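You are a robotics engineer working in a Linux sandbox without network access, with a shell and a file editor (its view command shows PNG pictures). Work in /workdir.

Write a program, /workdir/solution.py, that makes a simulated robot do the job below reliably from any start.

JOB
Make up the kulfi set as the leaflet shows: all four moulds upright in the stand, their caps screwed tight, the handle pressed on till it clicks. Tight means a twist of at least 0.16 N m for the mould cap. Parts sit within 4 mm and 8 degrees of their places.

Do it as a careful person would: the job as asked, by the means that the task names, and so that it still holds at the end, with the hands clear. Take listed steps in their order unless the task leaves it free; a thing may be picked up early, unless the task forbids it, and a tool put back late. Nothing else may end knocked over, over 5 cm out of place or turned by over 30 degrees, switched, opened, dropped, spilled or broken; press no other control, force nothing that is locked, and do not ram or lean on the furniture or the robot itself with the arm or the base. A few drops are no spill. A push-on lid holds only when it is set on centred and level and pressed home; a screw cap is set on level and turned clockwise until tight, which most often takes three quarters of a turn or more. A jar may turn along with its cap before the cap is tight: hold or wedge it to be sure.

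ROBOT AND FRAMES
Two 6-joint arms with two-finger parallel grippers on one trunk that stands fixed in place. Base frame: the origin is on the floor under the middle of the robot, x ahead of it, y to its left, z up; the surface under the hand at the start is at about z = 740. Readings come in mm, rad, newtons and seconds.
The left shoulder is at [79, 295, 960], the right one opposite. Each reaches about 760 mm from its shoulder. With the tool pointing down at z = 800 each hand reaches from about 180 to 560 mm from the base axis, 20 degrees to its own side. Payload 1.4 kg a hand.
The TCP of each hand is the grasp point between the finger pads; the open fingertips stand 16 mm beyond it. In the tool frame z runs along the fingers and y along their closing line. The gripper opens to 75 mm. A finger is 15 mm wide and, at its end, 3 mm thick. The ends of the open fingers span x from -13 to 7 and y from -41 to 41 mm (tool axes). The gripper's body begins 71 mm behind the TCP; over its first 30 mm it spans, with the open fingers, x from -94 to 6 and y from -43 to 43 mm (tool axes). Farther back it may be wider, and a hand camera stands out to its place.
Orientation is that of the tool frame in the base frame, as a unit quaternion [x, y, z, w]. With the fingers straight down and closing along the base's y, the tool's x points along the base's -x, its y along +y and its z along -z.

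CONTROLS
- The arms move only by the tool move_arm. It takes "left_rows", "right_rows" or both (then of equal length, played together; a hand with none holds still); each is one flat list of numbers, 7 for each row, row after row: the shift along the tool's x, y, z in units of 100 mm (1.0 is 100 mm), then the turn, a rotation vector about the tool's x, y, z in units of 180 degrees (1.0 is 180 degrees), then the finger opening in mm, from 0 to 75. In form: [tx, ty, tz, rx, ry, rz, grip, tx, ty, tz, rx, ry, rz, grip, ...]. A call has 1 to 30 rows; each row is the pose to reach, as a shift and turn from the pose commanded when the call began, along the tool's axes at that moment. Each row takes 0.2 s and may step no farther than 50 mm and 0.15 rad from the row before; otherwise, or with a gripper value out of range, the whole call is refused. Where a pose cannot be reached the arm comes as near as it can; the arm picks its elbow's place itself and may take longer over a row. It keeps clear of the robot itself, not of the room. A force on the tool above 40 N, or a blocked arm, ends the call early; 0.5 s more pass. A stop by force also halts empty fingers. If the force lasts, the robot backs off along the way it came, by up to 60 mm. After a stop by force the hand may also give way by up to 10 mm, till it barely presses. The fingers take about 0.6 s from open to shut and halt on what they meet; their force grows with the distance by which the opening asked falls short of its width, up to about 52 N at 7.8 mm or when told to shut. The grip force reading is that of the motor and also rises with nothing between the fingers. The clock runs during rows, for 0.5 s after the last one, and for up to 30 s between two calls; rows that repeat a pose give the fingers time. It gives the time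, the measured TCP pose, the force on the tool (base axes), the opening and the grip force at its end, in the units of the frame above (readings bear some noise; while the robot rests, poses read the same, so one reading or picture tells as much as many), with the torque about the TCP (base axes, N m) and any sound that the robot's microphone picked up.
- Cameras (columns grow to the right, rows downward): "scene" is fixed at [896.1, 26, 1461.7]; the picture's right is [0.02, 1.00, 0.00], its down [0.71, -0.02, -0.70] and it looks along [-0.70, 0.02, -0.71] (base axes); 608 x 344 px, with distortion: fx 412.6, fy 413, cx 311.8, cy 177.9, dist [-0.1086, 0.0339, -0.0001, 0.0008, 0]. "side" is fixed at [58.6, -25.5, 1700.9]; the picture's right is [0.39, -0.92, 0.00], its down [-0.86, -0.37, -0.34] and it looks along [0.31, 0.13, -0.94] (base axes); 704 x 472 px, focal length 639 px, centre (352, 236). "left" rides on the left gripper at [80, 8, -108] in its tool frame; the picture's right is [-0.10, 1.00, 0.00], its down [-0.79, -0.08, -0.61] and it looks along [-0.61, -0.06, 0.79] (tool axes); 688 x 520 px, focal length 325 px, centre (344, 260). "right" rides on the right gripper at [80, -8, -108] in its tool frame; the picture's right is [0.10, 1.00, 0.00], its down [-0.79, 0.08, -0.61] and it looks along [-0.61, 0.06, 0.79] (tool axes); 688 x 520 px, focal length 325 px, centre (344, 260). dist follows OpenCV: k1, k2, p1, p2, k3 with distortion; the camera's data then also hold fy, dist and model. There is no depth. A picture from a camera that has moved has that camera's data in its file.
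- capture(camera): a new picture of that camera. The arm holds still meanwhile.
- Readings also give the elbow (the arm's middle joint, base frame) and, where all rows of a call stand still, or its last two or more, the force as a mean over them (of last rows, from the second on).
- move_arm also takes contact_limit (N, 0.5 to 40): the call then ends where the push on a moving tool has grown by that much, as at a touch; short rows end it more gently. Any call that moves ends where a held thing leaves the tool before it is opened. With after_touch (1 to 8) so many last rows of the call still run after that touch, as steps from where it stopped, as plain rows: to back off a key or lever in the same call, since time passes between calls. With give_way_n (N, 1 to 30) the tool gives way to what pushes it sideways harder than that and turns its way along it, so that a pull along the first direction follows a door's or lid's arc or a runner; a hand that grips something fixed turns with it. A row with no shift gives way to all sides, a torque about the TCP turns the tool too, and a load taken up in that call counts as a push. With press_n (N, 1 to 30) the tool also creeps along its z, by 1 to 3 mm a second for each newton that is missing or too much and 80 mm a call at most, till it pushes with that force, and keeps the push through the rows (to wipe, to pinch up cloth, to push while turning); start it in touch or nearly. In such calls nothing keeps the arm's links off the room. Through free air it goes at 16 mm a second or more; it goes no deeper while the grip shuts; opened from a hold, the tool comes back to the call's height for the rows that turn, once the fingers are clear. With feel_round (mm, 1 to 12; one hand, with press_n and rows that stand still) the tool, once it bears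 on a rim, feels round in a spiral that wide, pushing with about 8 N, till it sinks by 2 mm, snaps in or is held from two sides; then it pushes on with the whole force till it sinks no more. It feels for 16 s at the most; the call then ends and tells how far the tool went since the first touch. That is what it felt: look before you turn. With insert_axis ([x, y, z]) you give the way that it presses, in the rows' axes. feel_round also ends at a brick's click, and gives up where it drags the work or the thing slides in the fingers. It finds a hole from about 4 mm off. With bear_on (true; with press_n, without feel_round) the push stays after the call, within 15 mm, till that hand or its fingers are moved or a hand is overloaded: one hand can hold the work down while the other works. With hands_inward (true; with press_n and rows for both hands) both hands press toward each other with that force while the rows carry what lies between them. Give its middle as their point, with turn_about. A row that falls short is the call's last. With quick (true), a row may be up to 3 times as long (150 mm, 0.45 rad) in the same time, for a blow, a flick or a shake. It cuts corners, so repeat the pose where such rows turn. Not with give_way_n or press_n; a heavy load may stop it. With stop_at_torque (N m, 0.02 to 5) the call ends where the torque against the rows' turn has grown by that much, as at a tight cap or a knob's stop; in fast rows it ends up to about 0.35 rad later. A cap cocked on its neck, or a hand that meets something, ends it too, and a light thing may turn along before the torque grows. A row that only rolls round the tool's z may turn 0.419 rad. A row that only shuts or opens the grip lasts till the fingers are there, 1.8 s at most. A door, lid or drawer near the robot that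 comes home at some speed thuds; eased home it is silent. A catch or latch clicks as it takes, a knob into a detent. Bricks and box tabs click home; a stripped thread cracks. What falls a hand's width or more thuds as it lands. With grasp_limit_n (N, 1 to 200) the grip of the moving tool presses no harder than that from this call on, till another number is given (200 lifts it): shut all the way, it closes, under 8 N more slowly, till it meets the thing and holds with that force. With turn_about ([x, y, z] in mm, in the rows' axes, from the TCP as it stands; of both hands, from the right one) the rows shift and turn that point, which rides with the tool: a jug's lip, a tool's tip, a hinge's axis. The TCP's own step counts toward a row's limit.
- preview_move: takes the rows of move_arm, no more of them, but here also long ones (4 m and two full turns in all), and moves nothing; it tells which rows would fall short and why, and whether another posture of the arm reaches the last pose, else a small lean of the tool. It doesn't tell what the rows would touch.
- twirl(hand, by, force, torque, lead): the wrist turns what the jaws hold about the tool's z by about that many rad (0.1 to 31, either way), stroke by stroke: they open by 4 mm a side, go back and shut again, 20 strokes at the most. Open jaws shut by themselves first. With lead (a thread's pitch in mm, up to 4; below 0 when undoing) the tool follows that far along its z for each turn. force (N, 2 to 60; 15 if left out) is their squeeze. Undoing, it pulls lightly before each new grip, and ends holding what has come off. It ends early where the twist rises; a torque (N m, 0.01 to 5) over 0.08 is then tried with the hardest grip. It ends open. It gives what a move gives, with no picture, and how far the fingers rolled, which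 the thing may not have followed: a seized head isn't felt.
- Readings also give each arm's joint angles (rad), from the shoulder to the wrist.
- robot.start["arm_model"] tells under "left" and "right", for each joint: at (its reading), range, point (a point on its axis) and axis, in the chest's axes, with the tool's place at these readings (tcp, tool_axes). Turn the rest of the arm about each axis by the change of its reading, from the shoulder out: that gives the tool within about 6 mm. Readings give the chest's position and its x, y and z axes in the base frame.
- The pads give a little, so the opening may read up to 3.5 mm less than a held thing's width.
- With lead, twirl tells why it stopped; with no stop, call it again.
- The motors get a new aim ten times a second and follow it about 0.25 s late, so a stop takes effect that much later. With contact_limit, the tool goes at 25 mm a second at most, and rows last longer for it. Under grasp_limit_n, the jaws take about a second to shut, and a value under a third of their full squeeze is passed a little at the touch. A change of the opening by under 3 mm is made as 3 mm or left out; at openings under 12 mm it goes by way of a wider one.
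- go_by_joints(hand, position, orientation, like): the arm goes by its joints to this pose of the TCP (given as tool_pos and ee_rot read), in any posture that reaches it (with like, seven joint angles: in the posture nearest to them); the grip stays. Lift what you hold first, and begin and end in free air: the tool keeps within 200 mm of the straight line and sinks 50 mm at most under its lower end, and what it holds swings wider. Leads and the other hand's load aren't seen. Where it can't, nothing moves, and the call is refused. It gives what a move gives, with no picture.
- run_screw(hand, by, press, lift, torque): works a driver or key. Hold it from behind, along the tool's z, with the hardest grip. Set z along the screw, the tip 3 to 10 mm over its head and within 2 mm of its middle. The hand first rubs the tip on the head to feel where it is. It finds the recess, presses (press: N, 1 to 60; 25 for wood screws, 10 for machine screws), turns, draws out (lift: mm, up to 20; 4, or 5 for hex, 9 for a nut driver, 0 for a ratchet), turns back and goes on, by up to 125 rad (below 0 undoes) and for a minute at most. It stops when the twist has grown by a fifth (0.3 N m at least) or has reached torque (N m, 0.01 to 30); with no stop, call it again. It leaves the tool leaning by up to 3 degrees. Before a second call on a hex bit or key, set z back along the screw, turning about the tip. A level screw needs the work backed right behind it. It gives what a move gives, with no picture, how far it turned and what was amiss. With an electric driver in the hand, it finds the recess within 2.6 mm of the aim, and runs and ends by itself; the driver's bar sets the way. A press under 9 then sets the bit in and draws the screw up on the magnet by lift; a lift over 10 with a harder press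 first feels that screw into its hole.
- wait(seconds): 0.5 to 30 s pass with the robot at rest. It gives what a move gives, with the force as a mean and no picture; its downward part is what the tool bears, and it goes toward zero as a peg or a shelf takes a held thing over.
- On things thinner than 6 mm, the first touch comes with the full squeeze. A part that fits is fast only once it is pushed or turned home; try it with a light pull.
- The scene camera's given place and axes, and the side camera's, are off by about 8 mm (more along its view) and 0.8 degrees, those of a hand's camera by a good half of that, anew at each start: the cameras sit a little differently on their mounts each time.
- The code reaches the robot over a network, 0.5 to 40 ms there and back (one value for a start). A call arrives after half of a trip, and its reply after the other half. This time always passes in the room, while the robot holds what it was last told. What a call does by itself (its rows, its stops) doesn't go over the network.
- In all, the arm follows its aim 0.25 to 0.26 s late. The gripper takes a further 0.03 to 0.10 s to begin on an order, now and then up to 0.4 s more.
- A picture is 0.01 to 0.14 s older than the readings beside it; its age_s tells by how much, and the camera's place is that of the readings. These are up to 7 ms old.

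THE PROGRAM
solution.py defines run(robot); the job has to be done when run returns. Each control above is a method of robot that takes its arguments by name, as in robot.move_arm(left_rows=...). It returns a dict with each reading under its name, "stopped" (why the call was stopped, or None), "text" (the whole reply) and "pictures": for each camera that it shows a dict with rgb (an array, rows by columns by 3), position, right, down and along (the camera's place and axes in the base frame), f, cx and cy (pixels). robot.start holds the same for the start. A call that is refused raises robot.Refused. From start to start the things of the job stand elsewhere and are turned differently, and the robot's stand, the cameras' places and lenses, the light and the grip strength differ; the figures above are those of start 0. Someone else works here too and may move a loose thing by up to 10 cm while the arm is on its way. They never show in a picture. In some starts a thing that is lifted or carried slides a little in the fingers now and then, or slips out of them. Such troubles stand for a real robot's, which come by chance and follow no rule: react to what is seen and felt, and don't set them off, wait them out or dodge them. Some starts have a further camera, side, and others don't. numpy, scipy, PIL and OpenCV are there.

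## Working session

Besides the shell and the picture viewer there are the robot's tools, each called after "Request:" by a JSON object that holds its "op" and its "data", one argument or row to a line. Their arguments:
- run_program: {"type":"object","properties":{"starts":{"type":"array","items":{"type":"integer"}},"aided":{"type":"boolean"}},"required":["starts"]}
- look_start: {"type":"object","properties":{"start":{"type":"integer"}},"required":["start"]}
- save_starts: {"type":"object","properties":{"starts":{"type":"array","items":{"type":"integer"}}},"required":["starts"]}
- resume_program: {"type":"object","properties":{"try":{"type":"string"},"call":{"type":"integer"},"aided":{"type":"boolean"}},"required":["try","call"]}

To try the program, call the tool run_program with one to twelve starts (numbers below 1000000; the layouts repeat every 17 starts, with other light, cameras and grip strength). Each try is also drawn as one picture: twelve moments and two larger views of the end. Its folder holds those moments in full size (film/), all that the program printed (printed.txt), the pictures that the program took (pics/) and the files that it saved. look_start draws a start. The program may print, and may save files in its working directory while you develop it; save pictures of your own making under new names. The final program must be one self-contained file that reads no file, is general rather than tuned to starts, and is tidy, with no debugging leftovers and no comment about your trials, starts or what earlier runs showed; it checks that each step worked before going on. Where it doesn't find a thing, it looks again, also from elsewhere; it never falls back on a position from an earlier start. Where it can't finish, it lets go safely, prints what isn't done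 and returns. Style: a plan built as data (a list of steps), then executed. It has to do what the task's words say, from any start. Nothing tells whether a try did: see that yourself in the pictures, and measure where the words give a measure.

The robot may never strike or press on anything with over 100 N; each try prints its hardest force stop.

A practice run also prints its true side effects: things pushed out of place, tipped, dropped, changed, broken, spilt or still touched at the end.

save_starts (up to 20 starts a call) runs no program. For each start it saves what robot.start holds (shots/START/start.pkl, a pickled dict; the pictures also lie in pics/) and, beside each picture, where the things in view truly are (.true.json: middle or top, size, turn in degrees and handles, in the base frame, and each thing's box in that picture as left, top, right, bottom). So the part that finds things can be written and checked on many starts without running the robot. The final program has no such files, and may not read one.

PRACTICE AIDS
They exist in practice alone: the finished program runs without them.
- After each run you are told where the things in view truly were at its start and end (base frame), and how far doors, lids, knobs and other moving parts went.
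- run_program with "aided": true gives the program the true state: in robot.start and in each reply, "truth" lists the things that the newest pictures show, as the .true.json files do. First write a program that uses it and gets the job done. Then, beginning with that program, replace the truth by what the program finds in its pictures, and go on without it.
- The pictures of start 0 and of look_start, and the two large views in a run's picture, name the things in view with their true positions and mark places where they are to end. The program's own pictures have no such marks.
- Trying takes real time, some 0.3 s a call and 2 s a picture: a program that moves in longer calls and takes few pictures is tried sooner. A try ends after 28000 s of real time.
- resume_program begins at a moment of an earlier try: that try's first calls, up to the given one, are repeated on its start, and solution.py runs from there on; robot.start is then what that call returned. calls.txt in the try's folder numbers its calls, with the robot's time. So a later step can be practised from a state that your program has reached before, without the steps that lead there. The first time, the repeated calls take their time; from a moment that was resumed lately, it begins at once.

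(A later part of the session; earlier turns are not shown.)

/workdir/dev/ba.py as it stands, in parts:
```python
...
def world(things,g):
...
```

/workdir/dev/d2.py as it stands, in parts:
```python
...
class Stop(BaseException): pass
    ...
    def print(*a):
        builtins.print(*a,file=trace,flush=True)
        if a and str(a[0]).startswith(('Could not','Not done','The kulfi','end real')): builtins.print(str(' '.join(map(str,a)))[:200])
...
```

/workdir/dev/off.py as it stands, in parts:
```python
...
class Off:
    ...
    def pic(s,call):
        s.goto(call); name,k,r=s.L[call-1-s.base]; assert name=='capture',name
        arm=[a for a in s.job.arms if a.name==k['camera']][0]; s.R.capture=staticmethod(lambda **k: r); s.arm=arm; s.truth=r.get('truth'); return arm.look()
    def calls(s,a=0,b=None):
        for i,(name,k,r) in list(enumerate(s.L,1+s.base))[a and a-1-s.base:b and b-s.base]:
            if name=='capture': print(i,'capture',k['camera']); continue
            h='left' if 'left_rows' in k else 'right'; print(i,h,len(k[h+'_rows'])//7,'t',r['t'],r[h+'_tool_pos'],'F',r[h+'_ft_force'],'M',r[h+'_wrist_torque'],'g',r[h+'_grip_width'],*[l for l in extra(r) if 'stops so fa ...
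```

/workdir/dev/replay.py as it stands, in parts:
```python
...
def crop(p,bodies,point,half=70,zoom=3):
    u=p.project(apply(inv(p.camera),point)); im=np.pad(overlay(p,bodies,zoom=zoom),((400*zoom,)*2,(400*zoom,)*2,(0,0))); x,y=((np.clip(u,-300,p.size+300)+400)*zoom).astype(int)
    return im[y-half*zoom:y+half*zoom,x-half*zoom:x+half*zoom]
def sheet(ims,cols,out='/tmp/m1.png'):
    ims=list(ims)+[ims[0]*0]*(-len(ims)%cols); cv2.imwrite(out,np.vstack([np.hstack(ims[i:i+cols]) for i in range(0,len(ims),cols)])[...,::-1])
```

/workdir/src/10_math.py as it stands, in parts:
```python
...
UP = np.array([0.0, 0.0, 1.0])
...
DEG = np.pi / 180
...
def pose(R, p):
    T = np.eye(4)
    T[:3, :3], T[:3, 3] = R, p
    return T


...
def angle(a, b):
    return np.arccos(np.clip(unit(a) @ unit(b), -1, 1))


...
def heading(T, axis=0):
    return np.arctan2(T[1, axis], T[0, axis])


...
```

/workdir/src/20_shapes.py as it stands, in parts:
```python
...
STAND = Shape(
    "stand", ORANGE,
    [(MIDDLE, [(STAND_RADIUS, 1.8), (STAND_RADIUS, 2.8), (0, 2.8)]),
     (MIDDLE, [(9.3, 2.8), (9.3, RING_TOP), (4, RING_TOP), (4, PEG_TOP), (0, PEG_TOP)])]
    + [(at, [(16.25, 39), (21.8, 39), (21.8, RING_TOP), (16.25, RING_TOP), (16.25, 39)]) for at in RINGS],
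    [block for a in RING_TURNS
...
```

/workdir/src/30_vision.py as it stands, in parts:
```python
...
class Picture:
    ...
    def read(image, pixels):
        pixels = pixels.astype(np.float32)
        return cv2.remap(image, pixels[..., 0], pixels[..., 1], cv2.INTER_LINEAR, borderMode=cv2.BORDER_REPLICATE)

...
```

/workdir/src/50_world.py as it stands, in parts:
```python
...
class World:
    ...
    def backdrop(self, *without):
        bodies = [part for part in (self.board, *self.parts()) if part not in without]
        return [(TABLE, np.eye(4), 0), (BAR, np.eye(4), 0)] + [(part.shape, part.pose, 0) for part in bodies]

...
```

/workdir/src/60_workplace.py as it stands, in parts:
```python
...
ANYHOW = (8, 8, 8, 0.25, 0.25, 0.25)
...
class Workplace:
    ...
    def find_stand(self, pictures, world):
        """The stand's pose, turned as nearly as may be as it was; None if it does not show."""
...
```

Request:
{"op": "run_program", "data": {
  "starts": [41,43,51,52,53,54,55,56,57,59,61,62],
  "aided": true
}}

```text
start 41: the program ran to its end; ended at 1466 s after 746 calls; force stops 0; side effects: none; picture: runs/038_start41/film.png
truly, at the start (base frame, mm): kulfi mould middle [348.0, 195.0, 768.0], turned -90.0 degrees; kulfi mould middle [348.0, 270.0, 768.0], turned -90.0 degrees; kulfi mould middle [483.0, 195.0, 768.0], turned -90.0 degrees; kulfi mould middle [483.0, 270.0, 768.0], turned -90.0 degrees; mould cap middle [404.0, -281.0, 760.0], turned -155.0 degrees; mould cap middle [321.0, -294.0, 760.0], turned 134.0 degrees; mould cap middle [423.0, -169.0, 760.0], turned 65.0 degrees; mould cap middle [575.0, -265.0, 757.0], turned 47.0 degrees; stand handle middle [317.0, 14.0, 763.0], turned -99.0 degrees; green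 kit board middle [415.0, 5.0, 750.0], turned -90.0 degrees; kulfi stand middle [465.0, 5.0, 779.0], turned -90.0 degrees; kulfi set leaflet middle [715.0, 20.0, 873.0], turned -79.0 degrees
truly, at the end (base frame, mm): kulfi mould middle [420.0, 47.0, 804.0], turned -133.0 degrees; kulfi mould middle [420.0, -28.0, 804.0], turned -155.0 degrees; kulfi mould middle [344.0, 47.0, 804.0], turned -164.0 degrees; kulfi mould middle [344.0, -27.0, 804.0], turned -153.0 degrees; mould cap middle [420.0, 47.0, 849.0], turned 175.0 degrees; mould cap middle [344.0, 47.0, 849.0], turned 107.0 degrees; mould cap middle [344.0, -27.0, 849.0], turned -129.0 degrees; mould cap middle [420.0, -28.0, 849.0], turned 135.0 degrees; stand handle middle [382.0, 10.0, 845.0], turned -125.0 degrees
The kulfi set is made up.
end real 2054 calls 746

start 43: the program ran to its end; ended at 1363 s after 715 calls; force stops 0; side effects: none; picture: runs/038_start43/film.png
truly, at the start (base frame, mm): kulfi mould middle [348.0, 295.0, 768.0], turned -90.0 degrees; kulfi mould middle [348.0, 370.0, 768.0], turned -90.0 degrees; kulfi mould middle [483.0, 295.0, 768.0], turned -90.0 degrees; kulfi mould middle [483.0, 370.0, 768.0], turned -90.0 degrees; mould cap middle [502.0, -45.0, 760.0], turned -50.0 degrees; mould cap middle [397.0, -27.0, 760.0], turned -112.0 degrees; mould cap middle [496.0, -223.0, 758.0], turned 63.0 degrees; mould cap middle [330.0, -155.0, 760.0], turned -174.0 degrees; stand handle middle [543.0, -124.0, 759.0], turned -78.0 degrees; green kit board middle [415.0, 105.0, 750.0], turned -90.0 degrees; kulfi stand middle [465.0, 105.0, 779.0], turned -90.0 degrees; kulfi set leaflet middle [685.0, 174.0, 873.0], turned -92.0 degrees
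truly, at the end (base frame, mm): kulfi mould middle [426.0, -32.0, 804.0], turned -151.0 degrees; kulfi mould middle [423.0, 44.0, 804.0], turned -128.0 degrees; kulfi mould middle [348.0, 40.0, 804.0], turned -158.0 degrees; kulfi mould middle [351.0, -35.0, 804.0], turned -150.0 degrees; mould cap middle [426.0, -32.0, 849.0], turned -21.0 degrees; mould cap middle [423.0, 44.0, 849.0], turned -61.0 degrees; mould cap middle [351.0, -35.0, 849.0], turned 171.0 degrees; mould cap middle [348.0, 40.0, 849.0], turned -63.0 degrees; stand handle middle [387.0, 4.0, 845.0], turned 149.0 degrees
Could not bring the stand within reach: the cap is not where it was.
The kulfi set is made up.
end real 1961 calls 715

start 51: the program ran to its end; ended at 1386 s after 693 calls; force stops 0; side effects: none; picture: runs/038_start51/film.png
truly, at the start (base frame, mm): kulfi mould middle [298.0, 245.0, 768.0], turned -90.0 degrees; kulfi mould middle [298.0, 320.0, 768.0], turned -90.0 degrees; kulfi mould middle [433.0, 245.0, 768.0], turned -90.0 degrees; kulfi mould middle [433.0, 320.0, 768.0], turned -90.0 degrees; mould cap middle [282.0, 121.0, 760.0], turned 65.0 degrees; mould cap middle [363.0, -234.0, 760.0], turned -110.0 degrees; mould cap middle [456.0, -157.0, 760.0], turned 74.0 degrees; mould cap middle [289.0, -102.0, 760.0], turned 138.0 degrees; stand handle middle [266.0, -197.0, 763.0], turned -87.0 degrees; kulfi stand middle [415.0, 55.0, 779.0], turned -90.0 degrees; green kit board middle [365.0, 55.0, 750.0], turned -90.0 degrees; kulfi set leaflet middle [640.0, 60.0, 873.0], turned -94.0 degrees
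truly, at the end (base frame, mm): kulfi mould middle [436.0, 39.0, 804.0], turned -106.0 degrees; kulfi mould middle [441.0, -37.0, 804.0], turned -133.0 degrees; kulfi mould middle [364.0, -42.0, 804.0], turned -162.0 degrees; kulfi mould middle [360.0, 34.0, 804.0], turned -155.0 degrees; mould cap middle [436.0, 39.0, 849.0], turned 48.0 degrees; mould cap middle [364.0, -42.0, 849.0], turned 86.0 degrees; mould cap middle [360.0, 34.0, 849.0], turned -157.0 degrees; mould cap middle [441.0, -37.0, 849.0], turned 60.0 degrees; stand handle middle [400.0, -2.0, 845.0], turned -121.0 degrees
Could not set cap 1 on: the cap is not where it was.
The kulfi set is made up.
end real 2058 calls 693

start 52: the program ran to its end; ended at 1370 s after 709 calls; force stops 0; side effects: none; picture: runs/038_start52/film.png
truly, at the start (base frame, mm): kulfi mould middle [398.0, 295.0, 768.0], turned -90.0 degrees; kulfi mould middle [398.0, 370.0, 768.0], turned -90.0 degrees; kulfi mould middle [533.0, 295.0, 768.0], turned -90.0 degrees; kulfi mould middle [533.0, 370.0, 768.0], turned -90.0 degrees; mould cap middle [519.0, -224.0, 757.0], turned -10.0 degrees; mould cap middle [525.0, -47.0, 760.0], turned 1.0 degrees; mould cap middle [433.0, -224.0, 757.0], turned 142.0 degrees; mould cap middle [389.0, -133.0, 760.0], turned -158.0 degrees; stand handle middle [362.0, 175.0, 763.0], turned 5.0 degrees; green kit board middle [465.0, 105.0, 750.0], turned -90.0 degrees; kulfi stand middle [515.0, 105.0, 779.0], turned -90.0 degrees; kulfi set leaflet middle [759.0, 94.0, 873.0], turned -98.0 degrees
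truly, at the end (base frame, mm): kulfi mould middle [422.0, -19.0, 804.0], turned -156.0 degrees; kulfi mould middle [427.0, 57.0, 804.0], turned -111.0 degrees; kulfi mould middle [350.0, 62.0, 804.0], turned -176.0 degrees; kulfi mould middle [347.0, -15.0, 804.0], turned 180.0 degrees; mould cap middle [347.0, -15.0, 849.0], turned 26.0 degrees; mould cap middle [422.0, -19.0, 849.0], turned 67.0 degrees; mould cap middle [350.0, 62.0, 849.0], turned -19.0 degrees; mould cap middle [427.0, 57.0, 849.0], turned -104.0 degrees; stand handle middle [386.0, 21.0, 845.0], turned 158.0 degrees
The kulfi set is made up.
end real 2017 calls 709

start 53: the program ran to its end; ended at 1431 s after 737 calls; force stops 0; side effects: none; picture: runs/038_start53/film.png
truly, at the start (base frame, mm): kulfi mould middle [298.0, 245.0, 768.0], turned -90.0 degrees; kulfi mould middle [298.0, 320.0, 768.0], turned -90.0 degrees; kulfi mould middle [433.0, 245.0, 768.0], turned -90.0 degrees; kulfi mould middle [433.0, 320.0, 768.0], turned -90.0 degrees; mould cap middle [448.0, -177.0, 760.0], turned -131.0 degrees; mould cap middle [275.0, -216.0, 760.0], turned 147.0 degrees; mould cap middle [413.0, -88.0, 760.0], turned 152.0 degrees; mould cap middle [485.0, -277.0, 756.0], turned -31.0 degrees; stand handle middle [363.0, -272.0, 757.0], turned -83.0 degrees; green kit board middle [365.0, 55.0, 750.0], turned -90.0 degrees; kulfi stand middle [415.0, 55.0, 779.0], turned -90.0 degrees; kulfi set leaflet middle [649.0, -13.0, 873.0], turned -93.0 degrees
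truly, at the end (base frame, mm): kulfi mould middle [427.0, 40.0, 804.0], turned -126.0 degrees; kulfi mould middle [424.0, -36.0, 804.0], turned -154.0 degrees; kulfi mould middle [350.0, 43.0, 804.0], turned 176.0 degrees; kulfi mould middle [349.0, -34.0, 804.0], turned -153.0 degrees; mould cap middle [350.0, 43.0, 849.0], turned -27.0 degrees; mould cap middle [349.0, -34.0, 849.0], turned -31.0 degrees; mould cap middle [427.0, 40.0, 849.0], turned 95.0 degrees; mould cap middle [424.0, -36.0, 849.0], turned 16.0 degrees; stand handle middle [387.0, 3.0, 845.0], turned -110.0 degrees
Could not bring the stand within reach: the cap is not where it was.
Could not set the handle on: the fingers came down on something.
Could not set the handle on: the fingers came down on something.
The kulfi set is made up.
end real 2060 calls 737

start 54: the program ran to its end; ended at 1373 s after 712 calls; force stops 0; side effects: none; picture: runs/038_start54/film.png
truly, at the start (base frame, mm): kulfi mould middle [298.0, 295.0, 768.0], turned -90.0 degrees; kulfi mould middle [298.0, 370.0, 768.0], turned -90.0 degrees; kulfi mould middle [433.0, 295.0, 768.0], turned -90.0 degrees; kulfi mould middle [433.0, 370.0, 768.0], turned -90.0 degrees; mould cap middle [505.0, -229.0, 755.0], turned 9.0 degrees; mould cap middle [326.0, -200.0, 760.0], turned 45.0 degrees; mould cap middle [439.0, -24.0, 760.0], turned -41.0 degrees; mould cap middle [284.0, -95.0, 760.0], turned -84.0 degrees; stand handle middle [445.0, -195.0, 763.0], turned -106.0 degrees; kulfi stand middle [415.0, 105.0, 779.0], turned -90.0 degrees; green kit board middle [365.0, 105.0, 750.0], turned -90.0 degrees; kulfi set leaflet middle [667.0, 121.0, 873.0], turned -92.0 degrees
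truly, at the end (base frame, mm): kulfi mould middle [424.0, -36.0, 804.0], turned -131.0 degrees; kulfi mould middle [426.0, 41.0, 804.0], turned -127.0 degrees; kulfi mould middle [348.0, -33.0, 804.0], turned -152.0 degrees; kulfi mould middle [351.0, 44.0, 804.0], turned -160.0 degrees; mould cap middle [424.0, -36.0, 849.0], turned -2.0 degrees; mould cap middle [348.0, -33.0, 849.0], turned -173.0 degrees; mould cap middle [426.0, 41.0, 849.0], turned 73.0 degrees; mould cap middle [351.0, 44.0, 849.0], turned 176.0 degrees; stand handle middle [387.0, 4.0, 845.0], turned -126.0 degrees
The kulfi set is made up.
end real 1967 calls 712

start 55: the program ran to its end; ended at 1397 s after 722 calls; force stops 0; side effects: none; picture: runs/038_start55/film.png
truly, at the start (base frame, mm): kulfi mould middle [398.0, 295.0, 768.0], turned -90.0 degrees; kulfi mould middle [398.0, 370.0, 768.0], turned -90.0 degrees; kulfi mould middle [533.0, 295.0, 768.0], turned -90.0 degrees; kulfi mould middle [533.0, 370.0, 768.0], turned -90.0 degrees; mould cap middle [526.0, -224.0, 757.0], turned -133.0 degrees; mould cap middle [364.0, 101.0, 760.0], turned 41.0 degrees; mould cap middle [379.0, -203.0, 760.0], turned -57.0 degrees; mould cap middle [598.0, -162.0, 760.0], turned -87.0 degrees; stand handle middle [453.0, 237.0, 763.0], turned 87.0 degrees
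truly, at the end (base frame, mm): kulfi mould middle [424.0, -21.0, 804.0], turned -112.0 degrees; kulfi mould middle [423.0, 54.0, 804.0], turned -91.0 degrees; kulfi mould middle [347.0, -22.0, 804.0], turned -177.0 degrees; kulfi mould middle [348.0, 54.0, 804.0], turned -164.0 degrees; mould cap middle [347.0, -22.0, 849.0], turned -129.0 degrees; mould cap middle [423.0, 54.0, 849.0], turned 91.0 degrees; mould cap middle [348.0, 54.0, 849.0], turned 65.0 degrees; mould cap middle [424.0, -21.0, 849.0], turned 29.0 degrees; stand handle middle [385.0, 16.0, 845.0], turned 147.0 degrees
The kulfi set is made up.
end real 2046 calls 722

start 56: the program ran to its end; ended at 1418 s after 719 calls; force stops 0; side effects: none; picture: runs/038_start56/film.png
truly, at the start (base frame, mm): kulfi mould middle [398.0, 245.0, 768.0], turned -90.0 degrees; kulfi mould middle [398.0, 320.0, 768.0], turned -90.0 degrees; kulfi mould middle [533.0, 245.0, 768.0], turned -90.0 degrees; kulfi mould middle [533.0, 320.0, 768.0], turned -90.0 degrees; mould cap middle [359.0, 131.0, 760.0], turned 18.0 degrees; mould cap middle [499.0, -271.0, 759.0], turned 131.0 degrees; mould cap middle [581.0, -182.0, 760.0], turned 45.0 degrees; mould cap middle [584.0, -272.0, 758.0], turned -8.0 degrees; stand handle middle [417.0, -200.0, 763.0], turned -23.0 degrees
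truly, at the end (base frame, mm): kulfi mould middle [433.0, 42.0, 804.0], turned -86.0 degrees; kulfi mould middle [431.0, -33.0, 804.0], turned -104.0 degrees; kulfi mould middle [356.0, 45.0, 804.0], turned 176.0 degrees; kulfi mould middle [355.0, -32.0, 804.0], turned -153.0 degrees; mould cap middle [433.0, 42.0, 849.0], turned 68.0 degrees; mould cap middle [356.0, 45.0, 849.0], turned -34.0 degrees; mould cap middle [431.0, -33.0, 849.0], turned 42.0 degrees; mould cap middle [355.0, -32.0, 849.0], turned 85.0 degrees; stand handle middle [394.0, 5.0, 845.0], turned -142.0 degrees
Could not stand mould 4 upright: the left arm stopped: stopped in row 4 (left hand): the held thing left the tool; the commanded pose is now the measured one.
The kulfi set is made up.
end real 2034 calls 719

start 57: the program ran to its end; ended at 1501 s after 730 calls; force stops 0; side effects: none; picture: runs/038_start57/film.png
truly, at the start (base frame, mm): kulfi mould middle [348.0, 245.0, 768.0], turned -90.0 degrees; kulfi mould middle [348.0, 320.0, 768.0], turned -90.0 degrees; kulfi mould middle [483.0, 245.0, 768.0], turned -90.0 degrees; kulfi mould middle [483.0, 320.0, 768.0], turned -90.0 degrees; mould cap middle [316.0, -50.0, 760.0], turned -131.0 degrees; mould cap middle [323.0, 82.0, 760.0], turned -172.0 degrees; mould cap middle [333.0, 162.0, 760.0], turned -131.0 degrees; mould cap middle [527.0, -136.0, 760.0], turned -48.0 degrees; stand handle middle [430.0, 163.0, 765.0], turned 89.0 degrees; green kit board middle [415.0, 55.0, 750.0], turned -90.0 degrees; kulfi stand middle [465.0, 55.0, 779.0], turned -90.0 degrees; kulfi set leaflet middle [698.0, 130.0, 873.0], turned -91.0 degrees
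truly, at the end (base frame, mm): kulfi mould middle [348.0, 245.0, 769.0], turned -90.0 degrees; kulfi mould middle [348.0, 320.0, 769.0], turned -90.0 degrees; kulfi mould middle [483.0, 245.0, 769.0], turned -90.0 degrees; kulfi mould middle [483.0, 320.0, 769.0], turned -90.0 degrees; mould cap middle [366.0, -138.0, 760.0], turned -148.0 degrees; mould cap middle [397.0, -258.0, 760.0], turned -165.0 degrees; mould cap middle [333.0, 162.0, 760.0], turned -131.0 degrees; mould cap middle [527.0, -136.0, 760.0], turned -48.0 degrees; stand handle middle [428.0, 163.0, 763.0], turned -155.0 degrees
Could not bring the stand within reach: the left arm stopped: stopped in row 4 (left hand): the held thing left the tool; the commanded pose is now the measured one.
Could not find the parts: the stand is not to be seen.
Could not find the parts: the stand is not to be seen.
Could not find the parts: the stand is not to be seen.
Could not find the parts: the stand is not to be seen.
Could not find the parts: the stand is not to be seen.
Could not find the parts: the stand is not to be seen.
Could not find the parts: the stand is not to be seen.
Could not find the parts: the stand is not to be seen.
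Could not find the parts: the stand is not to be seen.
Could not find the parts: the stand is not to be seen.
Could not find the parts: the stand is not to be seen.
Could not find the parts: the stand is not to be seen.
Could not find the parts: the stand is not to be seen.
Could not find the parts: the stand is not to be seen.
Could not find the parts: the stand is not to be seen.
Could not find the parts: the stand is not to be seen.
Could not find the parts: the stand is not to be seen.
Could not find the parts: the stand is not to be seen.
Could not find the parts: the stand is not to be seen.
Not done: find the parts; bring the stand within reach; stand mould 1 upright; stand mould 2 upright; stand mould 3 upright; stand mould 4 upright; set cap 1 on; set cap 2 on; set cap 3 on; set cap 4 
end real 1635 calls 730

start 59: the program ran to its end; ended at 1295 s after 673 calls; force stops 0; side effects: none; picture: runs/038_start59/film.png
truly, at the start (base frame, mm): kulfi mould middle [298.0, 295.0, 768.0], turned -90.0 degrees; kulfi mould middle [298.0, 370.0, 768.0], turned -90.0 degrees; kulfi mould middle [433.0, 295.0, 768.0], turned -90.0 degrees; kulfi mould middle [433.0, 370.0, 768.0], turned -90.0 degrees; mould cap middle [405.0, -211.0, 760.0], turned 85.0 degrees; mould cap middle [263.0, -155.0, 760.0], turned -114.0 degrees; mould cap middle [433.0, -26.0, 760.0], turned -109.0 degrees; mould cap middle [437.0, -126.0, 760.0], turned -77.0 degrees; stand handle middle [348.0, -65.0, 763.0], turned -57.0 degrees; green kit board middle [365.0, 105.0, 750.0], turned -90.0 degrees; kulfi stand middle [415.0, 105.0, 779.0], turned -90.0 degrees; kulfi set leaflet middle [662.0, 70.0, 873.0], turned -90.0 degrees
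truly, at the end (base frame, mm): kulfi mould middle [439.0, -28.0, 804.0], turned -126.0 degrees; kulfi mould middle [438.0, 49.0, 804.0], turned -124.0 degrees; kulfi mould middle [363.0, -27.0, 804.0], turned -178.0 degrees; kulfi mould middle [363.0, 50.0, 804.0], turned 178.0 degrees; mould cap middle [439.0, -28.0, 849.0], turned -167.0 degrees; mould cap middle [363.0, -27.0, 849.0], turned 38.0 degrees; mould cap middle [438.0, 49.0, 849.0], turned -162.0 degrees; mould cap middle [363.0, 50.0, 849.0], turned 40.0 degrees; stand handle middle [400.0, 11.0, 845.0], turned 146.0 degrees
The kulfi set is made up.
end real 1942 calls 673

start 61: the program ran to its end; ended at 1509 s after 771 calls; force stops 0; side effects: none; picture: runs/038_start61/film.png
truly, at the start (base frame, mm): kulfi mould middle [248.0, 245.0, 768.0], turned -90.0 degrees; kulfi mould middle [248.0, 320.0, 768.0], turned -90.0 degrees; kulfi mould middle [383.0, 245.0, 768.0], turned -90.0 degrees; kulfi mould middle [383.0, 320.0, 768.0], turned -90.0 degrees; mould cap middle [339.0, -154.0, 760.0], turned 120.0 degrees; mould cap middle [223.0, 73.0, 760.0], turned 141.0 degrees; mould cap middle [225.0, -203.0, 760.0], turned 156.0 degrees; mould cap middle [340.0, -69.0, 760.0], turned -167.0 degrees; stand handle middle [210.0, -11.0, 763.0], turned -60.0 degrees; kulfi stand middle [365.0, 55.0, 779.0], turned -90.0 degrees; green kit board middle [315.0, 55.0, 750.0], turned -90.0 degrees; kulfi set leaflet middle [609.0, 139.0, 873.0], turned -94.0 degrees
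truly, at the end (base frame, mm): kulfi mould middle [420.0, 42.0, 804.0], turned -120.0 degrees; kulfi mould middle [422.0, -34.0, 804.0], turned -134.0 degrees; kulfi mould middle [344.0, 39.0, 804.0], turned -158.0 degrees; kulfi mould middle [346.0, -37.0, 804.0], turned -150.0 degrees; mould cap middle [344.0, 39.0, 849.0], turned -130.0 degrees; mould cap middle [422.0, -34.0, 849.0], turned -125.0 degrees; mould cap middle [420.0, 42.0, 849.0], turned -22.0 degrees; mould cap middle [346.0, -37.0, 849.0], turned -46.0 degrees; stand handle middle [383.0, 2.0, 845.0], turned -126.0 degrees; blue t-shirt middle [565.0, 649.0, 768.0], its own corners (two of the hem, then the upper outer ends) [[502.0, 667.0, 742.0], [530.0, 580.0, 742.0], [561.0, 553.0, 741.0], [521.0, 732.0, 741.0]], the middle of its top edge [664.0, 628.0, 742.0], 20% lying open
Could not stand mould 3 upright: the left arm stopped: stopped in row 4 (left hand): the held thing left the tool; the commanded pose is now the measured one.
Could not set cap 4 on: the cap is not where it was.
The kulfi set is made up.
end real 2171 calls 771

start 62: the program ran to its end; ended at 697 s after 347 calls; force stops 0; side effects: none; picture: runs/038_start62/film.png
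truly, at the start (base frame, mm): kulfi mould middle [348.0, 145.0, 768.0], turned -90.0 degrees; kulfi mould middle [348.0, 220.0, 768.0], turned -90.0 degrees; kulfi mould middle [483.0, 145.0, 768.0], turned -90.0 degrees; kulfi mould middle [483.0, 220.0, 768.0], turned -90.0 degrees; mould cap middle [382.0, -184.0, 760.0], turned -2.0 degrees; mould cap middle [494.0, -291.0, 760.0], turned -65.0 degrees; mould cap middle [317.0, -82.0, 760.0], turned -28.0 degrees; mould cap middle [340.0, -329.0, 760.0], turned -96.0 degrees; stand handle middle [421.0, -373.0, 757.0], turned 135.0 degrees; green kit board middle [415.0, -45.0, 750.0], turned -90.0 degrees; kulfi stand middle [465.0, -45.0, 779.0], turned -90.0 degrees; kulfi set leaflet middle [706.0, -82.0, 873.0], turned -90.0 degrees; blue t-shirt middle [665.0, 549.0, 768.0], its own corners (two of the hem, then the upper outer ends) [[602.0, 567.0, 742.0], [631.0, 480.0, 742.0], [661.0, 453.0, 741.0], [621.0, 631.0, 741.0]], the middle of its top edge [765.0, 528.0, 742.0], 20% lying open
truly, at the end (base frame, mm): kulfi mould middle [428.0, 45.0, 804.0], turned -122.0 degrees; kulfi mould middle [428.0, -31.0, 804.0], turned -150.0 degrees; kulfi mould middle [431.0, 98.0, 800.0], turned -125.0 degrees; kulfi mould middle [352.0, -32.0, 804.0], turned -152.0 degrees; mould cap middle [382.0, -184.0, 760.0], turned -2.0 degrees; mould cap middle [494.0, -291.0, 760.0], turned -65.0 degrees; mould cap middle [317.0, -82.0, 760.0], turned -28.0 degrees; mould cap middle [340.0, -329.0, 760.0], turned -96.0 degrees; stand handle middle [421.0, -373.0, 757.0], turned 135.0 degrees
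Could not stand mould 4 upright: the left arm stopped: stopped in row 6 (left hand): the held thing left the tool; the commanded pose is now the measured one.
Could not stand mould 4 upright: the left arm stopped: stopped in row 4 (left hand): the held thing left the tool; the commanded pose is now the measured one.
Could not stand mould 4 upright: the left arm stopped: stopped in row 9 (left hand): the held thing left the tool; the commanded pose is now the measured one.
Could not stand mould 4 upright: the mould is not where it was.
Could not stand mould 4 upright: no way to take the mould as it lies.
Could not stand mould 4 upright: the mould is not where it was.
Not done: stand mould 4 upright; set cap 1 on; set cap 2 on; set cap 3 on; set cap 4 on; screw cap 1 tight; screw cap 2 tight; screw cap 3 tight; screw cap 4 tight; set the handle on; press the handle
end real 785 calls 347
```

```bash
cd /workdir; ls runs/038_start57 runs/038_start62 | grep -v state_; grep -v "presence" runs/038_start57/trace.txt | sed -n 15,48p | cut -c1-200; echo; grep -v "presence" runs/038_start62/trace.txt | awk '/stand mould 4/{f=1} f' | grep -v "^        cap\|^        handle" | cut -c1-210
```

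```text
runs/038_start57:
calls.txt
film
film.png
log.pkl
pics
printed.txt
solution.py
trace.txt

runs/038_start62:
calls.txt
film
film.png
log.pkl
pics
printed.txt
solution.py
trace.txt
        mould [395.6 250.1 768.3] tilt 83.0 dir 178 | true [348.0, 245.0, 768.0] tilt 83 off [47.6  5.1  0.3]
#79 == bring the stand within reach  (real 207, busy 161, t None)
     #81 seen cap [316.  -49.9 760.3] tilt 0.0 dir -103 | true [316.0, -50.0, 760.0] tilt 0 off [0.  0.1 0.3]
     #82 settle 0.4 [316.  -49.9 792.7] trim [0. 0. 0. 0. 0. 0.]
     #83 settle 0.9 [316.  -49.9 770.7] trim [0. 0. 0. 0. 0. 0.]
     #84 shut cap right 47.2 51.1 [316.  -50.2 771.3] z [  0.2  -0.  -90. ]
     #86 held cap [316.4 -50.5 807.6] tilt 1.7 dir 71 | true [316.0, -50.0, 808.0] tilt 0 off [ 0.4 -0.5 -0.4] in tool [-0.6  0.1 10.8] [ -1.2   0.7 -57.3]
     #88 held cap [ 366.7 -139.9  793.9] tilt 1.2 dir 74 | true [366.0, -139.0, 794.0] tilt 1 off [ 0.7 -0.9 -0.1] in tool [-0.5 -0.  10.5] [ -1.7   1.3 -57.3]
     #89 settle 1.0 [ 366.3 -140.1  782.5] trim [0. 0. 0. 0. 0. 0.]
     #94 seen cap [ 367.2 -138.8  760.6] tilt 0.0 dir -149 | true [366.0, -138.0, 760.0] tilt 0 off [ 1.2 -0.8  0.6]
     #96 seen cap [322.2  83.9 760.6] tilt 0.0 dir -178 | true [323.0, 82.0, 760.0] tilt 0 off [-0.8  1.9  0.6]
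     #97 settle 0.7 [322.1  83.9 793. ] trim [0. 0. 0. 0. 0. 0.]
     #98 settle 1.0 [322.1  83.9 771. ] trim [0. 0. 0. 0. 0. 0.]
     #99 shut cap right 46.9 50.8 [322.9  84.3 772.4] z [  0.1   0.1 -90. ]
     #101 held cap [322.8  82.7 806.8] tilt 1.1 dir 57 | true [323.0, 82.0, 806.0] tilt 1 off [-0.2  0.7  0.8] in tool [-0.6  0.1 10.6] [ -0.2   0.5 -57.3]
     #103 held cap [ 396.6 -259.5  793.4] tilt 0.6 dir 151 | true [396.0, -259.0, 793.0] tilt 1 off [ 0.6 -0.5  0.4] in tool [-0.5 -0.  10.6] [  0.4   0.6 -57.3]
     #104 settle 0.4 [ 396.2 -259.7  782.7] trim [0. 0. 0. 0. 0. 0.]
     #109 seen cap [ 398.5 -259.8  760.5] tilt 0.0 dir 160 | true [397.0, -258.0, 760.0] tilt 0 off [ 1.5 -1.8  0.5]
     #112 seen stand [466.3  55.1 779. ] tilt 0.1 dir -69 | true [465.0, 55.0, 779.0] tilt 0 off [1.3 0.1 0. ]
     #113 settle 1.2 [460.   55.1 833.6] trim [0. 0. 0. 0. 0. 0.]
     #114 settle 0.9 [463.9  55.1 811.9] trim [0. 0. 0. 0. 0. 0.]
     #115 shut stand left 7.7 51.2 [463.   56.1 811.8] z [ 15.4   0.3 -88.7]
    >> 117 stopped in row 4 (left hand): the held thing left the tool; the commanded pose is now the measured one
#117 FAILED at ['bring_stand', 'line', 'play', 'send']
Could not bring the stand within reach: the left arm stopped: stopped in row 4 (left hand): the held thing left the tool; the commanded pose is now the measured one.
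#122 == find the parts  (real 310, busy 257, t 254.0)
#153 FAILED at ['f', 'survey']
Could not find the parts: the stand is not to be seen.
#153 == find the parts  (real 383, busy 312, t None)
#185 FAILED at ['f', 'survey']
Could not find the parts: the stand is not to be seen.
#185 == find the parts  (real 462, busy 371, t None)
#217 FAILED at ['f', 'survey']
Could not find the parts: the stand is not to be seen.

#154 == stand mould 4 upright  (real 432, busy 386, t None)
     #157 seen mould [486.1 145.1 768.9] tilt 83.0 dir -0 | true [483.0, 145.0, 769.0] tilt 83 off [ 3.1  0.1 -0.1]
     #158 settle 1.2 [511.4 145.  799.8] trim [0. 0. 0. 0. 0. 0.]
     #159 settle 0.9 [517.9 144.9 778.8] trim [0. 0. 0. 0. 0. 0.]
     #160 shut mould left 40.8 30.7 [516.9 144.6 778.6] z [ 26.1   0.  -86.1]
     #162 held mould [473.5 143.5 814.2] tilt 83.4 dir -0 | true [471.0, 146.0, 813.0] tilt 83 off [ 2.5 -2.5  1.2] in tool [32.8 -0.1 -0.9] [-56.4   0.2  10.1]
    >> 163 stopped in row 6 (left hand): the held thing left the tool; the commanded pose is now the measured one
#163 FAILED at ['seat_mould', 'bring', 'fetch', '<genexpr>', 'bring_nearer', 'set_aside', 'put_down', 'travel', 'follow', 'play', 'send']
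Could not stand mould 4 upright: the left arm stopped: stopped in row 6 (left hand): the held thing left the tool; the commanded pose is now the measured one.
#168 == find the parts  (real 460, busy 411, t 370.6)
     #181 fitted [('mould', 3), ('mould', 2), ('mould', 0)]
        stand [390.8   5.6 779.3] tilt 0.1 dir -146 | true [390.0, 7.0, 779.0] tilt 0 off [ 0.8 -1.4  0.3]
        mould [458.9 144.2 768.8] tilt 83.0 dir -5 | true [456.0, 145.0, 769.0] tilt 84 off [ 2.9 -0.8 -0.2]
#181 == stand mould 4 upright  (real 481, busy 428, t None)
     #184 seen mould [458.7 144.2 769. ] tilt 83.0 dir -5 | true [456.0, 145.0, 769.0] tilt 84 off [ 2.7 -0.8 -0. ]
     #185 settle 1.4 [492.  141.5 801.1] trim [0. 0. 0. 0. 0. 0.]
     #186 settle 0.8 [492.  141.5 779.1] trim [0. 0. 0. 0. 0. 0.]
     #187 shut mould left 40.5 30.7 [492.4 142.  778.5] z [  0.2   0.  -90. ]
     #189 held mould [458.9 144.6 814.7] tilt 83.4 dir -4 | true [457.0, 145.0, 813.0] tilt 83 off [ 1.9 -0.4  1.7] in tool [32.6 -0.6  8.2] [-56.9   1.   -7.1]
     #191 held mould [348.7 146.3 802. ] tilt 83.0 dir -1 | true [347.0, 147.0, 801.0] tilt 83 off [ 1.7 -0.7  1. ] in tool [32.7 -0.6  8.2] [-56.8   1.   -7.3]
     #192 settle 0.3 [383.2 144.3 788.3] trim [0. 0. 0. 0. 0. 0.]
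     #197 seen mould [351.1 144.6 769. ] tilt 83.0 dir -1 | true [349.0, 144.0, 768.0] tilt 83 off [2.1 0.6 1. ]
     #199 seen mould [350.  144.4 768.8] tilt 83.0 dir -1 | true [349.0, 144.0, 768.0] tilt 83 off [1.  0.4 0.8]
     #200 settle 0.7 [389.8 143.7 800.2] trim [0. 0. 0. 0. 0. 0.]
     #201 settle 0.9 [384.9 143.8 778.8] trim [0. 0. 0. 0. 0. 0.]
     #202 shut mould left 40.8 30.9 [385.  144.  778.9] z [-20.2   0.4 -87.7]
    >> 203 stopped in row 4 (left hand): the held thing left the tool; the commanded pose is now the measured one
#203 FAILED at ['seat_mould', 'bring', 'fetch', 'lift', 'line', 'play', 'send']
Could not stand mould 4 upright: the left arm stopped: stopped in row 4 (left hand): the held thing left the tool; the commanded pose is now the measured one.
#208 == find the parts  (real 532, busy 476, t 439.5)
     #221 fitted [('mould', 3), ('mould', 2), ('mould', 0)]
        stand [390.6   5.5 778.8] tilt 0.2 dir -162 | true [390.0, 7.0, 779.0] tilt 0 off [ 0.6 -1.5 -0.2]
        mould [366.  147.3 768. ] tilt 83.0 dir -2 | true [364.0, 147.0, 768.0] tilt 83 off [ 2.   0.3 -0. ]
#221 == stand mould 4 upright  (real 551, busy 491, t None)
     #224 seen mould [364.  146.5 768.8] tilt 83.0 dir -1 | true [364.0, 147.0, 768.0] tilt 83 off [-0.  -0.5  0.8]
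     #225 settle 0.5 [403.8 146.1 800.3] trim [0. 0. 0. 0. 0. 0.]
     #226 settle 0.9 [398.8 146.1 778.8] trim [0. 0. 0. 0. 0. 0.]
     #227 shut mould left 40.5 34.2 [398.3 146.8 778.3] z [-20.2   0.2 -87.7]
     #229 held mould [373.3 147.7 814.8] tilt 83.9 dir -1 | true [372.0, 146.0, 812.0] tilt 84 off [1.3 1.7 2.8] in tool [31.6 -0.  16.1] [-54.   -0.  -19.1]
    >> 230 stopped in row 9 (left hand): the held thing left the tool; the commanded pose is now the measured one
#230 FAILED at ['seat_mould', 'bring', 'travel', 'follow', 'play', 'send']
Could not stand mould 4 upright: the left arm stopped: stopped in row 9 (left hand): the held thing left the tool; the commanded pose is now the measured one.
#235 == find the parts  (real 580, busy 518, t 486.2)
     #248 fitted [('mould', 3), ('mould', 2), ('mould', 0)]
        stand [390.7   5.3 779.2] tilt 0.2 dir -145 | true [390.0, 7.0, 779.0] tilt 0 off [ 0.7 -1.7  0.2]
        mould [567.2 -79.2 770.8] tilt 88.0 dir -87 | true [428.0, -31.0, 804.0] tilt 0 off [139.2 -48.2 -33.2]
#248 == stand mould 4 upright  (real 600, busy 534, t None)
#250 FAILED at ['seat_mould', 'bring', 'fetch', 'take', 'f', 'relocate']
Could not stand mould 4 upright: the mould is not where it was.
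#253 == find the parts  (real 609, busy 542, t 514.9)
     #268 fitted [('mould', 3), ('mould', 2), ('mould', 0)]
        stand [390.7   5.9 779. ] tilt 0.2 dir -142 | true [390.0, 7.0, 779.0] tilt 0 off [ 0.7 -1.1  0. ]
        mould [568.3 -83.5 768.3] tilt 83.0 dir -89 | true [428.0, -31.0, 804.0] tilt 0 off [140.3 -52.5 -35.7]
#268 == stand mould 4 upright  (real 635, busy 564, t None)
     #270 seen mould [577.2 -83.6 768.1] tilt 83.7 dir -85 | true [428.0, -31.0, 804.0] tilt 0 off [149.2 -52.6 -35.9]
     #273 seen mould [582.8 -84.1 762.8] tilt 92.7 dir -84 | true [428.0, -31.0, 804.0] tilt 0 off [154.8 -53.1 -41.2]
#273 FAILED at ['seat_mould', 'bring', 'fetch', 'take']
Could not stand mould 4 upright: no way to take the mould as it lies.
#276 == find the parts  (real 652, busy 579, t 562.0)
     #309 fitted [('mould', 3), ('mould', 2), ('mould', 0)]
        stand [390.6   6.3 779.1] tilt 0.2 dir -98 | true [390.0, 7.0, 779.0] tilt 0 off [ 0.6 -0.7  0.1]
        mould [571.2 -86.3 768.4] tilt 83.0 dir -89 | true [428.0, -31.0, 804.0] tilt 0 off [143.2 -55.3 -35.6]
#309 == stand mould 4 upright  (real 715, busy 628, t None)
#311 FAILED at ['seat_mould', 'bring', 'fetch', 'take', 'f', 'relocate']
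Could not stand mould 4 upright: the mould is not where it was.
#314 == find the parts  (real 725, busy 636, t 633.8)
     #346 fitted [('mould', 3), ('mould', 2), ('mould', 0)]
        stand [390.4   6.1 779.8] tilt 0.1 dir -100 | true [390.0, 7.0, 779.0] tilt 0 off [ 0.4 -0.9  0.8]
        mould [570.5 -92.1 768.4] tilt 83.0 dir -88 | true [428.0, -31.0, 804.0] tilt 0 off [142.5 -61.1 -35.6]
Not done: stand mould 4 upright; set cap 1 on; set cap 2 on; set cap 3 on; set cap 4 on; screw cap 1 tight; screw cap 2 tight; screw cap 3 tight; screw cap 4 tight; set the handle on; press the handle till it c
end real 785 calls 347
```

View /workdir/runs/038_start57/film.png

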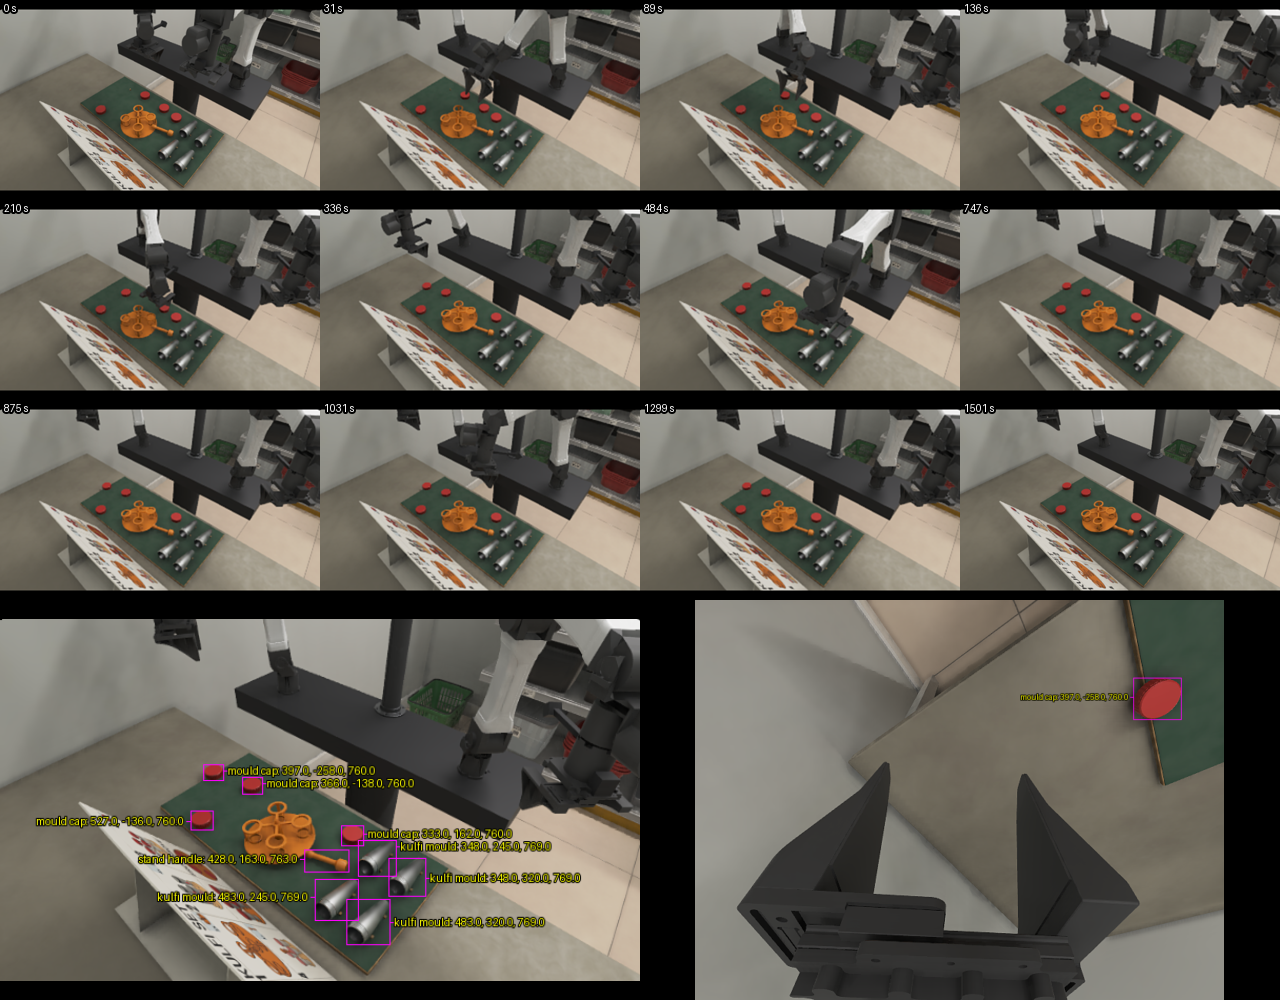

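View /workdir/runs/038_start62/film.png

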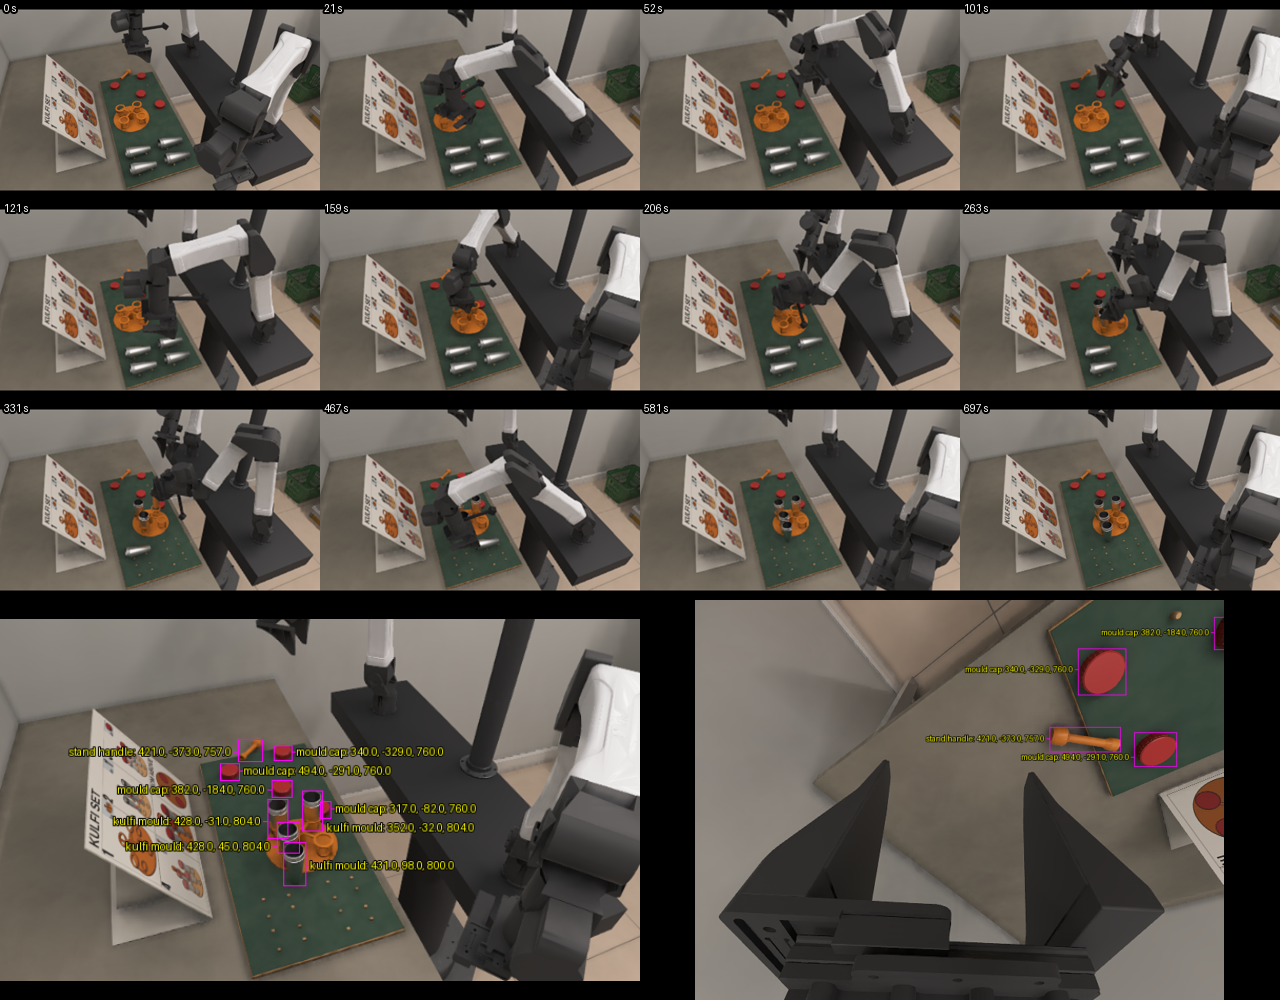

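```bash
cd /workdir && grep -v "presence" runs/038_start57/trace.txt | sed -n 1,15p | cut -c1-200; sed -i "s/            if name=='capture': print(i,'capture',k\['camera'\]); continue/            if name!='move_arm': print(i,name,k.get('camera')); continue/" dev/off.py
cat > /tmp/b.py <<'E'
exec(open('/workdir/dev/off.py').read())
o=Off('038_start57',122); job=o.job; world=o.world; world.loose=[]
pics=[o.pic(i+1) for i,(n,k,r) in enumerate(o.L) if n=='capture' and 122<=i<136]
print(len(pics),world.stand.pose)
_fb=fit_body; fits=[]
def fit_body(*a,**k):
    f=_fb(*a,**k); fits.append(f); return f
print(job.find_stand(pics,world))
for f in sorted(fits,key=lambda f:-f.found)[:4]:
    g=_fb(pics,STAND,f.pose,ANYHOW,world.backdrop(world.stand),(14, 8, 5, 3, 3)); print(f.pose[:3,3],heading(f.pose)/DEG,f.found,f.share,'   ',g.pose[:3,3],heading(g.pose)/DEG,angle(g.pose[:3,2],UP)/DEG,g.found,g.share)
f=max(fits,key=lambda f:f.found)
sheet([crop(p,[(STAND,f.pose,1)],f.pose[:3,3]+20*UP,110,2) for p in (pics[0],pics[2],pics[3])],3)
E
python3 /tmp/b.py
```

```text
#0 == calibrate the arms  (real 0, busy 0, t 0)
     #23 calibrated left [-14.5   4.7   6.1] [ 0.6 -0.6  0.3 -0.1  0.6  0.1 -4.3 -1.6  3.2] [3.  0.2 2.1] [ 0.1  0.1 -0.2  0.3  0.5]
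     #46 calibrated right [3.4 2.6 2.1] [-0.4 -0.6  0.4  0.2  0.3 -0.1  0.6  1.8 -0.4] [ 2.3 -0.2  2.6] [ 0.1  0.1 -0.1  0.5  0.6]
#48 == find the parts  (real 137, busy 111, t None)
     #79 fitted []
        stand [466.6  56.  779.1] tilt 0.2 dir -9 | true [465.0, 55.0, 779.0] tilt 0 off [1.6 1.  0.1]
        cap [334.9 164.1 760. ] tilt 0.0 dir -55 | true [333.0, 162.0, 760.0] tilt 0 off [1.9 2.1 0. ]
        cap [316.7 -49.7 760.1] tilt 0.0 dir 165 | true [316.0, -50.0, 760.0] tilt 0 off [0.7 0.3 0.1]
        cap [324.9  83.9 760.1] tilt 0.0 dir -175 | true [323.0, 82.0, 760.0] tilt 0 off [1.9 1.9 0.1]
        cap [ 528.8 -134.5  759.8] tilt 0.0 dir 21 | true [527.0, -136.0, 760.0] tilt 0 off [ 1.8  1.5 -0.2]
        handle [432.7 164.4 763.8] tilt 87.3 dir 105 | true [430.0, 163.0, 765.0] tilt 90 off [ 2.7  1.4 -1.2]
        mould [351.  248.3 767.9] tilt 83.0 dir 0 | true [348.0, 245.0, 768.0] tilt 83 off [ 3.   3.3 -0.1]
        mould [486.9 247.1 766.9] tilt 83.0 dir 0 | true [483.0, 245.0, 768.0] tilt 83 off [ 3.9  2.1 -1.1]
        mould [533.7 246.3 765.9] tilt 88.6 dir -178 | true [483.0, 245.0, 768.0] tilt 83 off [50.7  1.3 -2.1]
        mould [395.6 250.1 768.3] tilt 83.0 dir 178 | true [348.0, 245.0, 768.0] tilt 83 off [47.6  5.1  0.3]
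6 [[  1.    0.    0.  466.3]
 [ -0.    1.   -0.   55.2]
 [ -0.    0.    1.  751.1]
 [  0.    0.    0.    1. ]]
None
[448.9  44.  752. ] 0.49396976442285795 325.2343263842039 0.4235269739397209     [448.2  44.8 760. ] -0.05898462942626268 6.356520128737241 895.7738420881562 0.8154070915026976
[449.6  42.5 752. ] -0.4745616343790285 299.04604049282324 0.3921840050778245     [448.2  44.8 760. ] -0.05984938134715879 6.354957471392855 894.9123791929784 0.8146058500306056
[448.6  45.5 752. ] 14.086087343564417 290.989218467686 0.3751708715582668     [448.9  44.7 757.1] 4.546575003226678 6.599169376097152 625.460919277258 0.599909335497768
[449.1  44.8 752. ] -12.860137597340522 283.5356333868507 0.38266581821752976     [448.5  45.4 758.7] -5.663269327309495 5.863245816304849 607.8233403822387 0.5549823499461254
```

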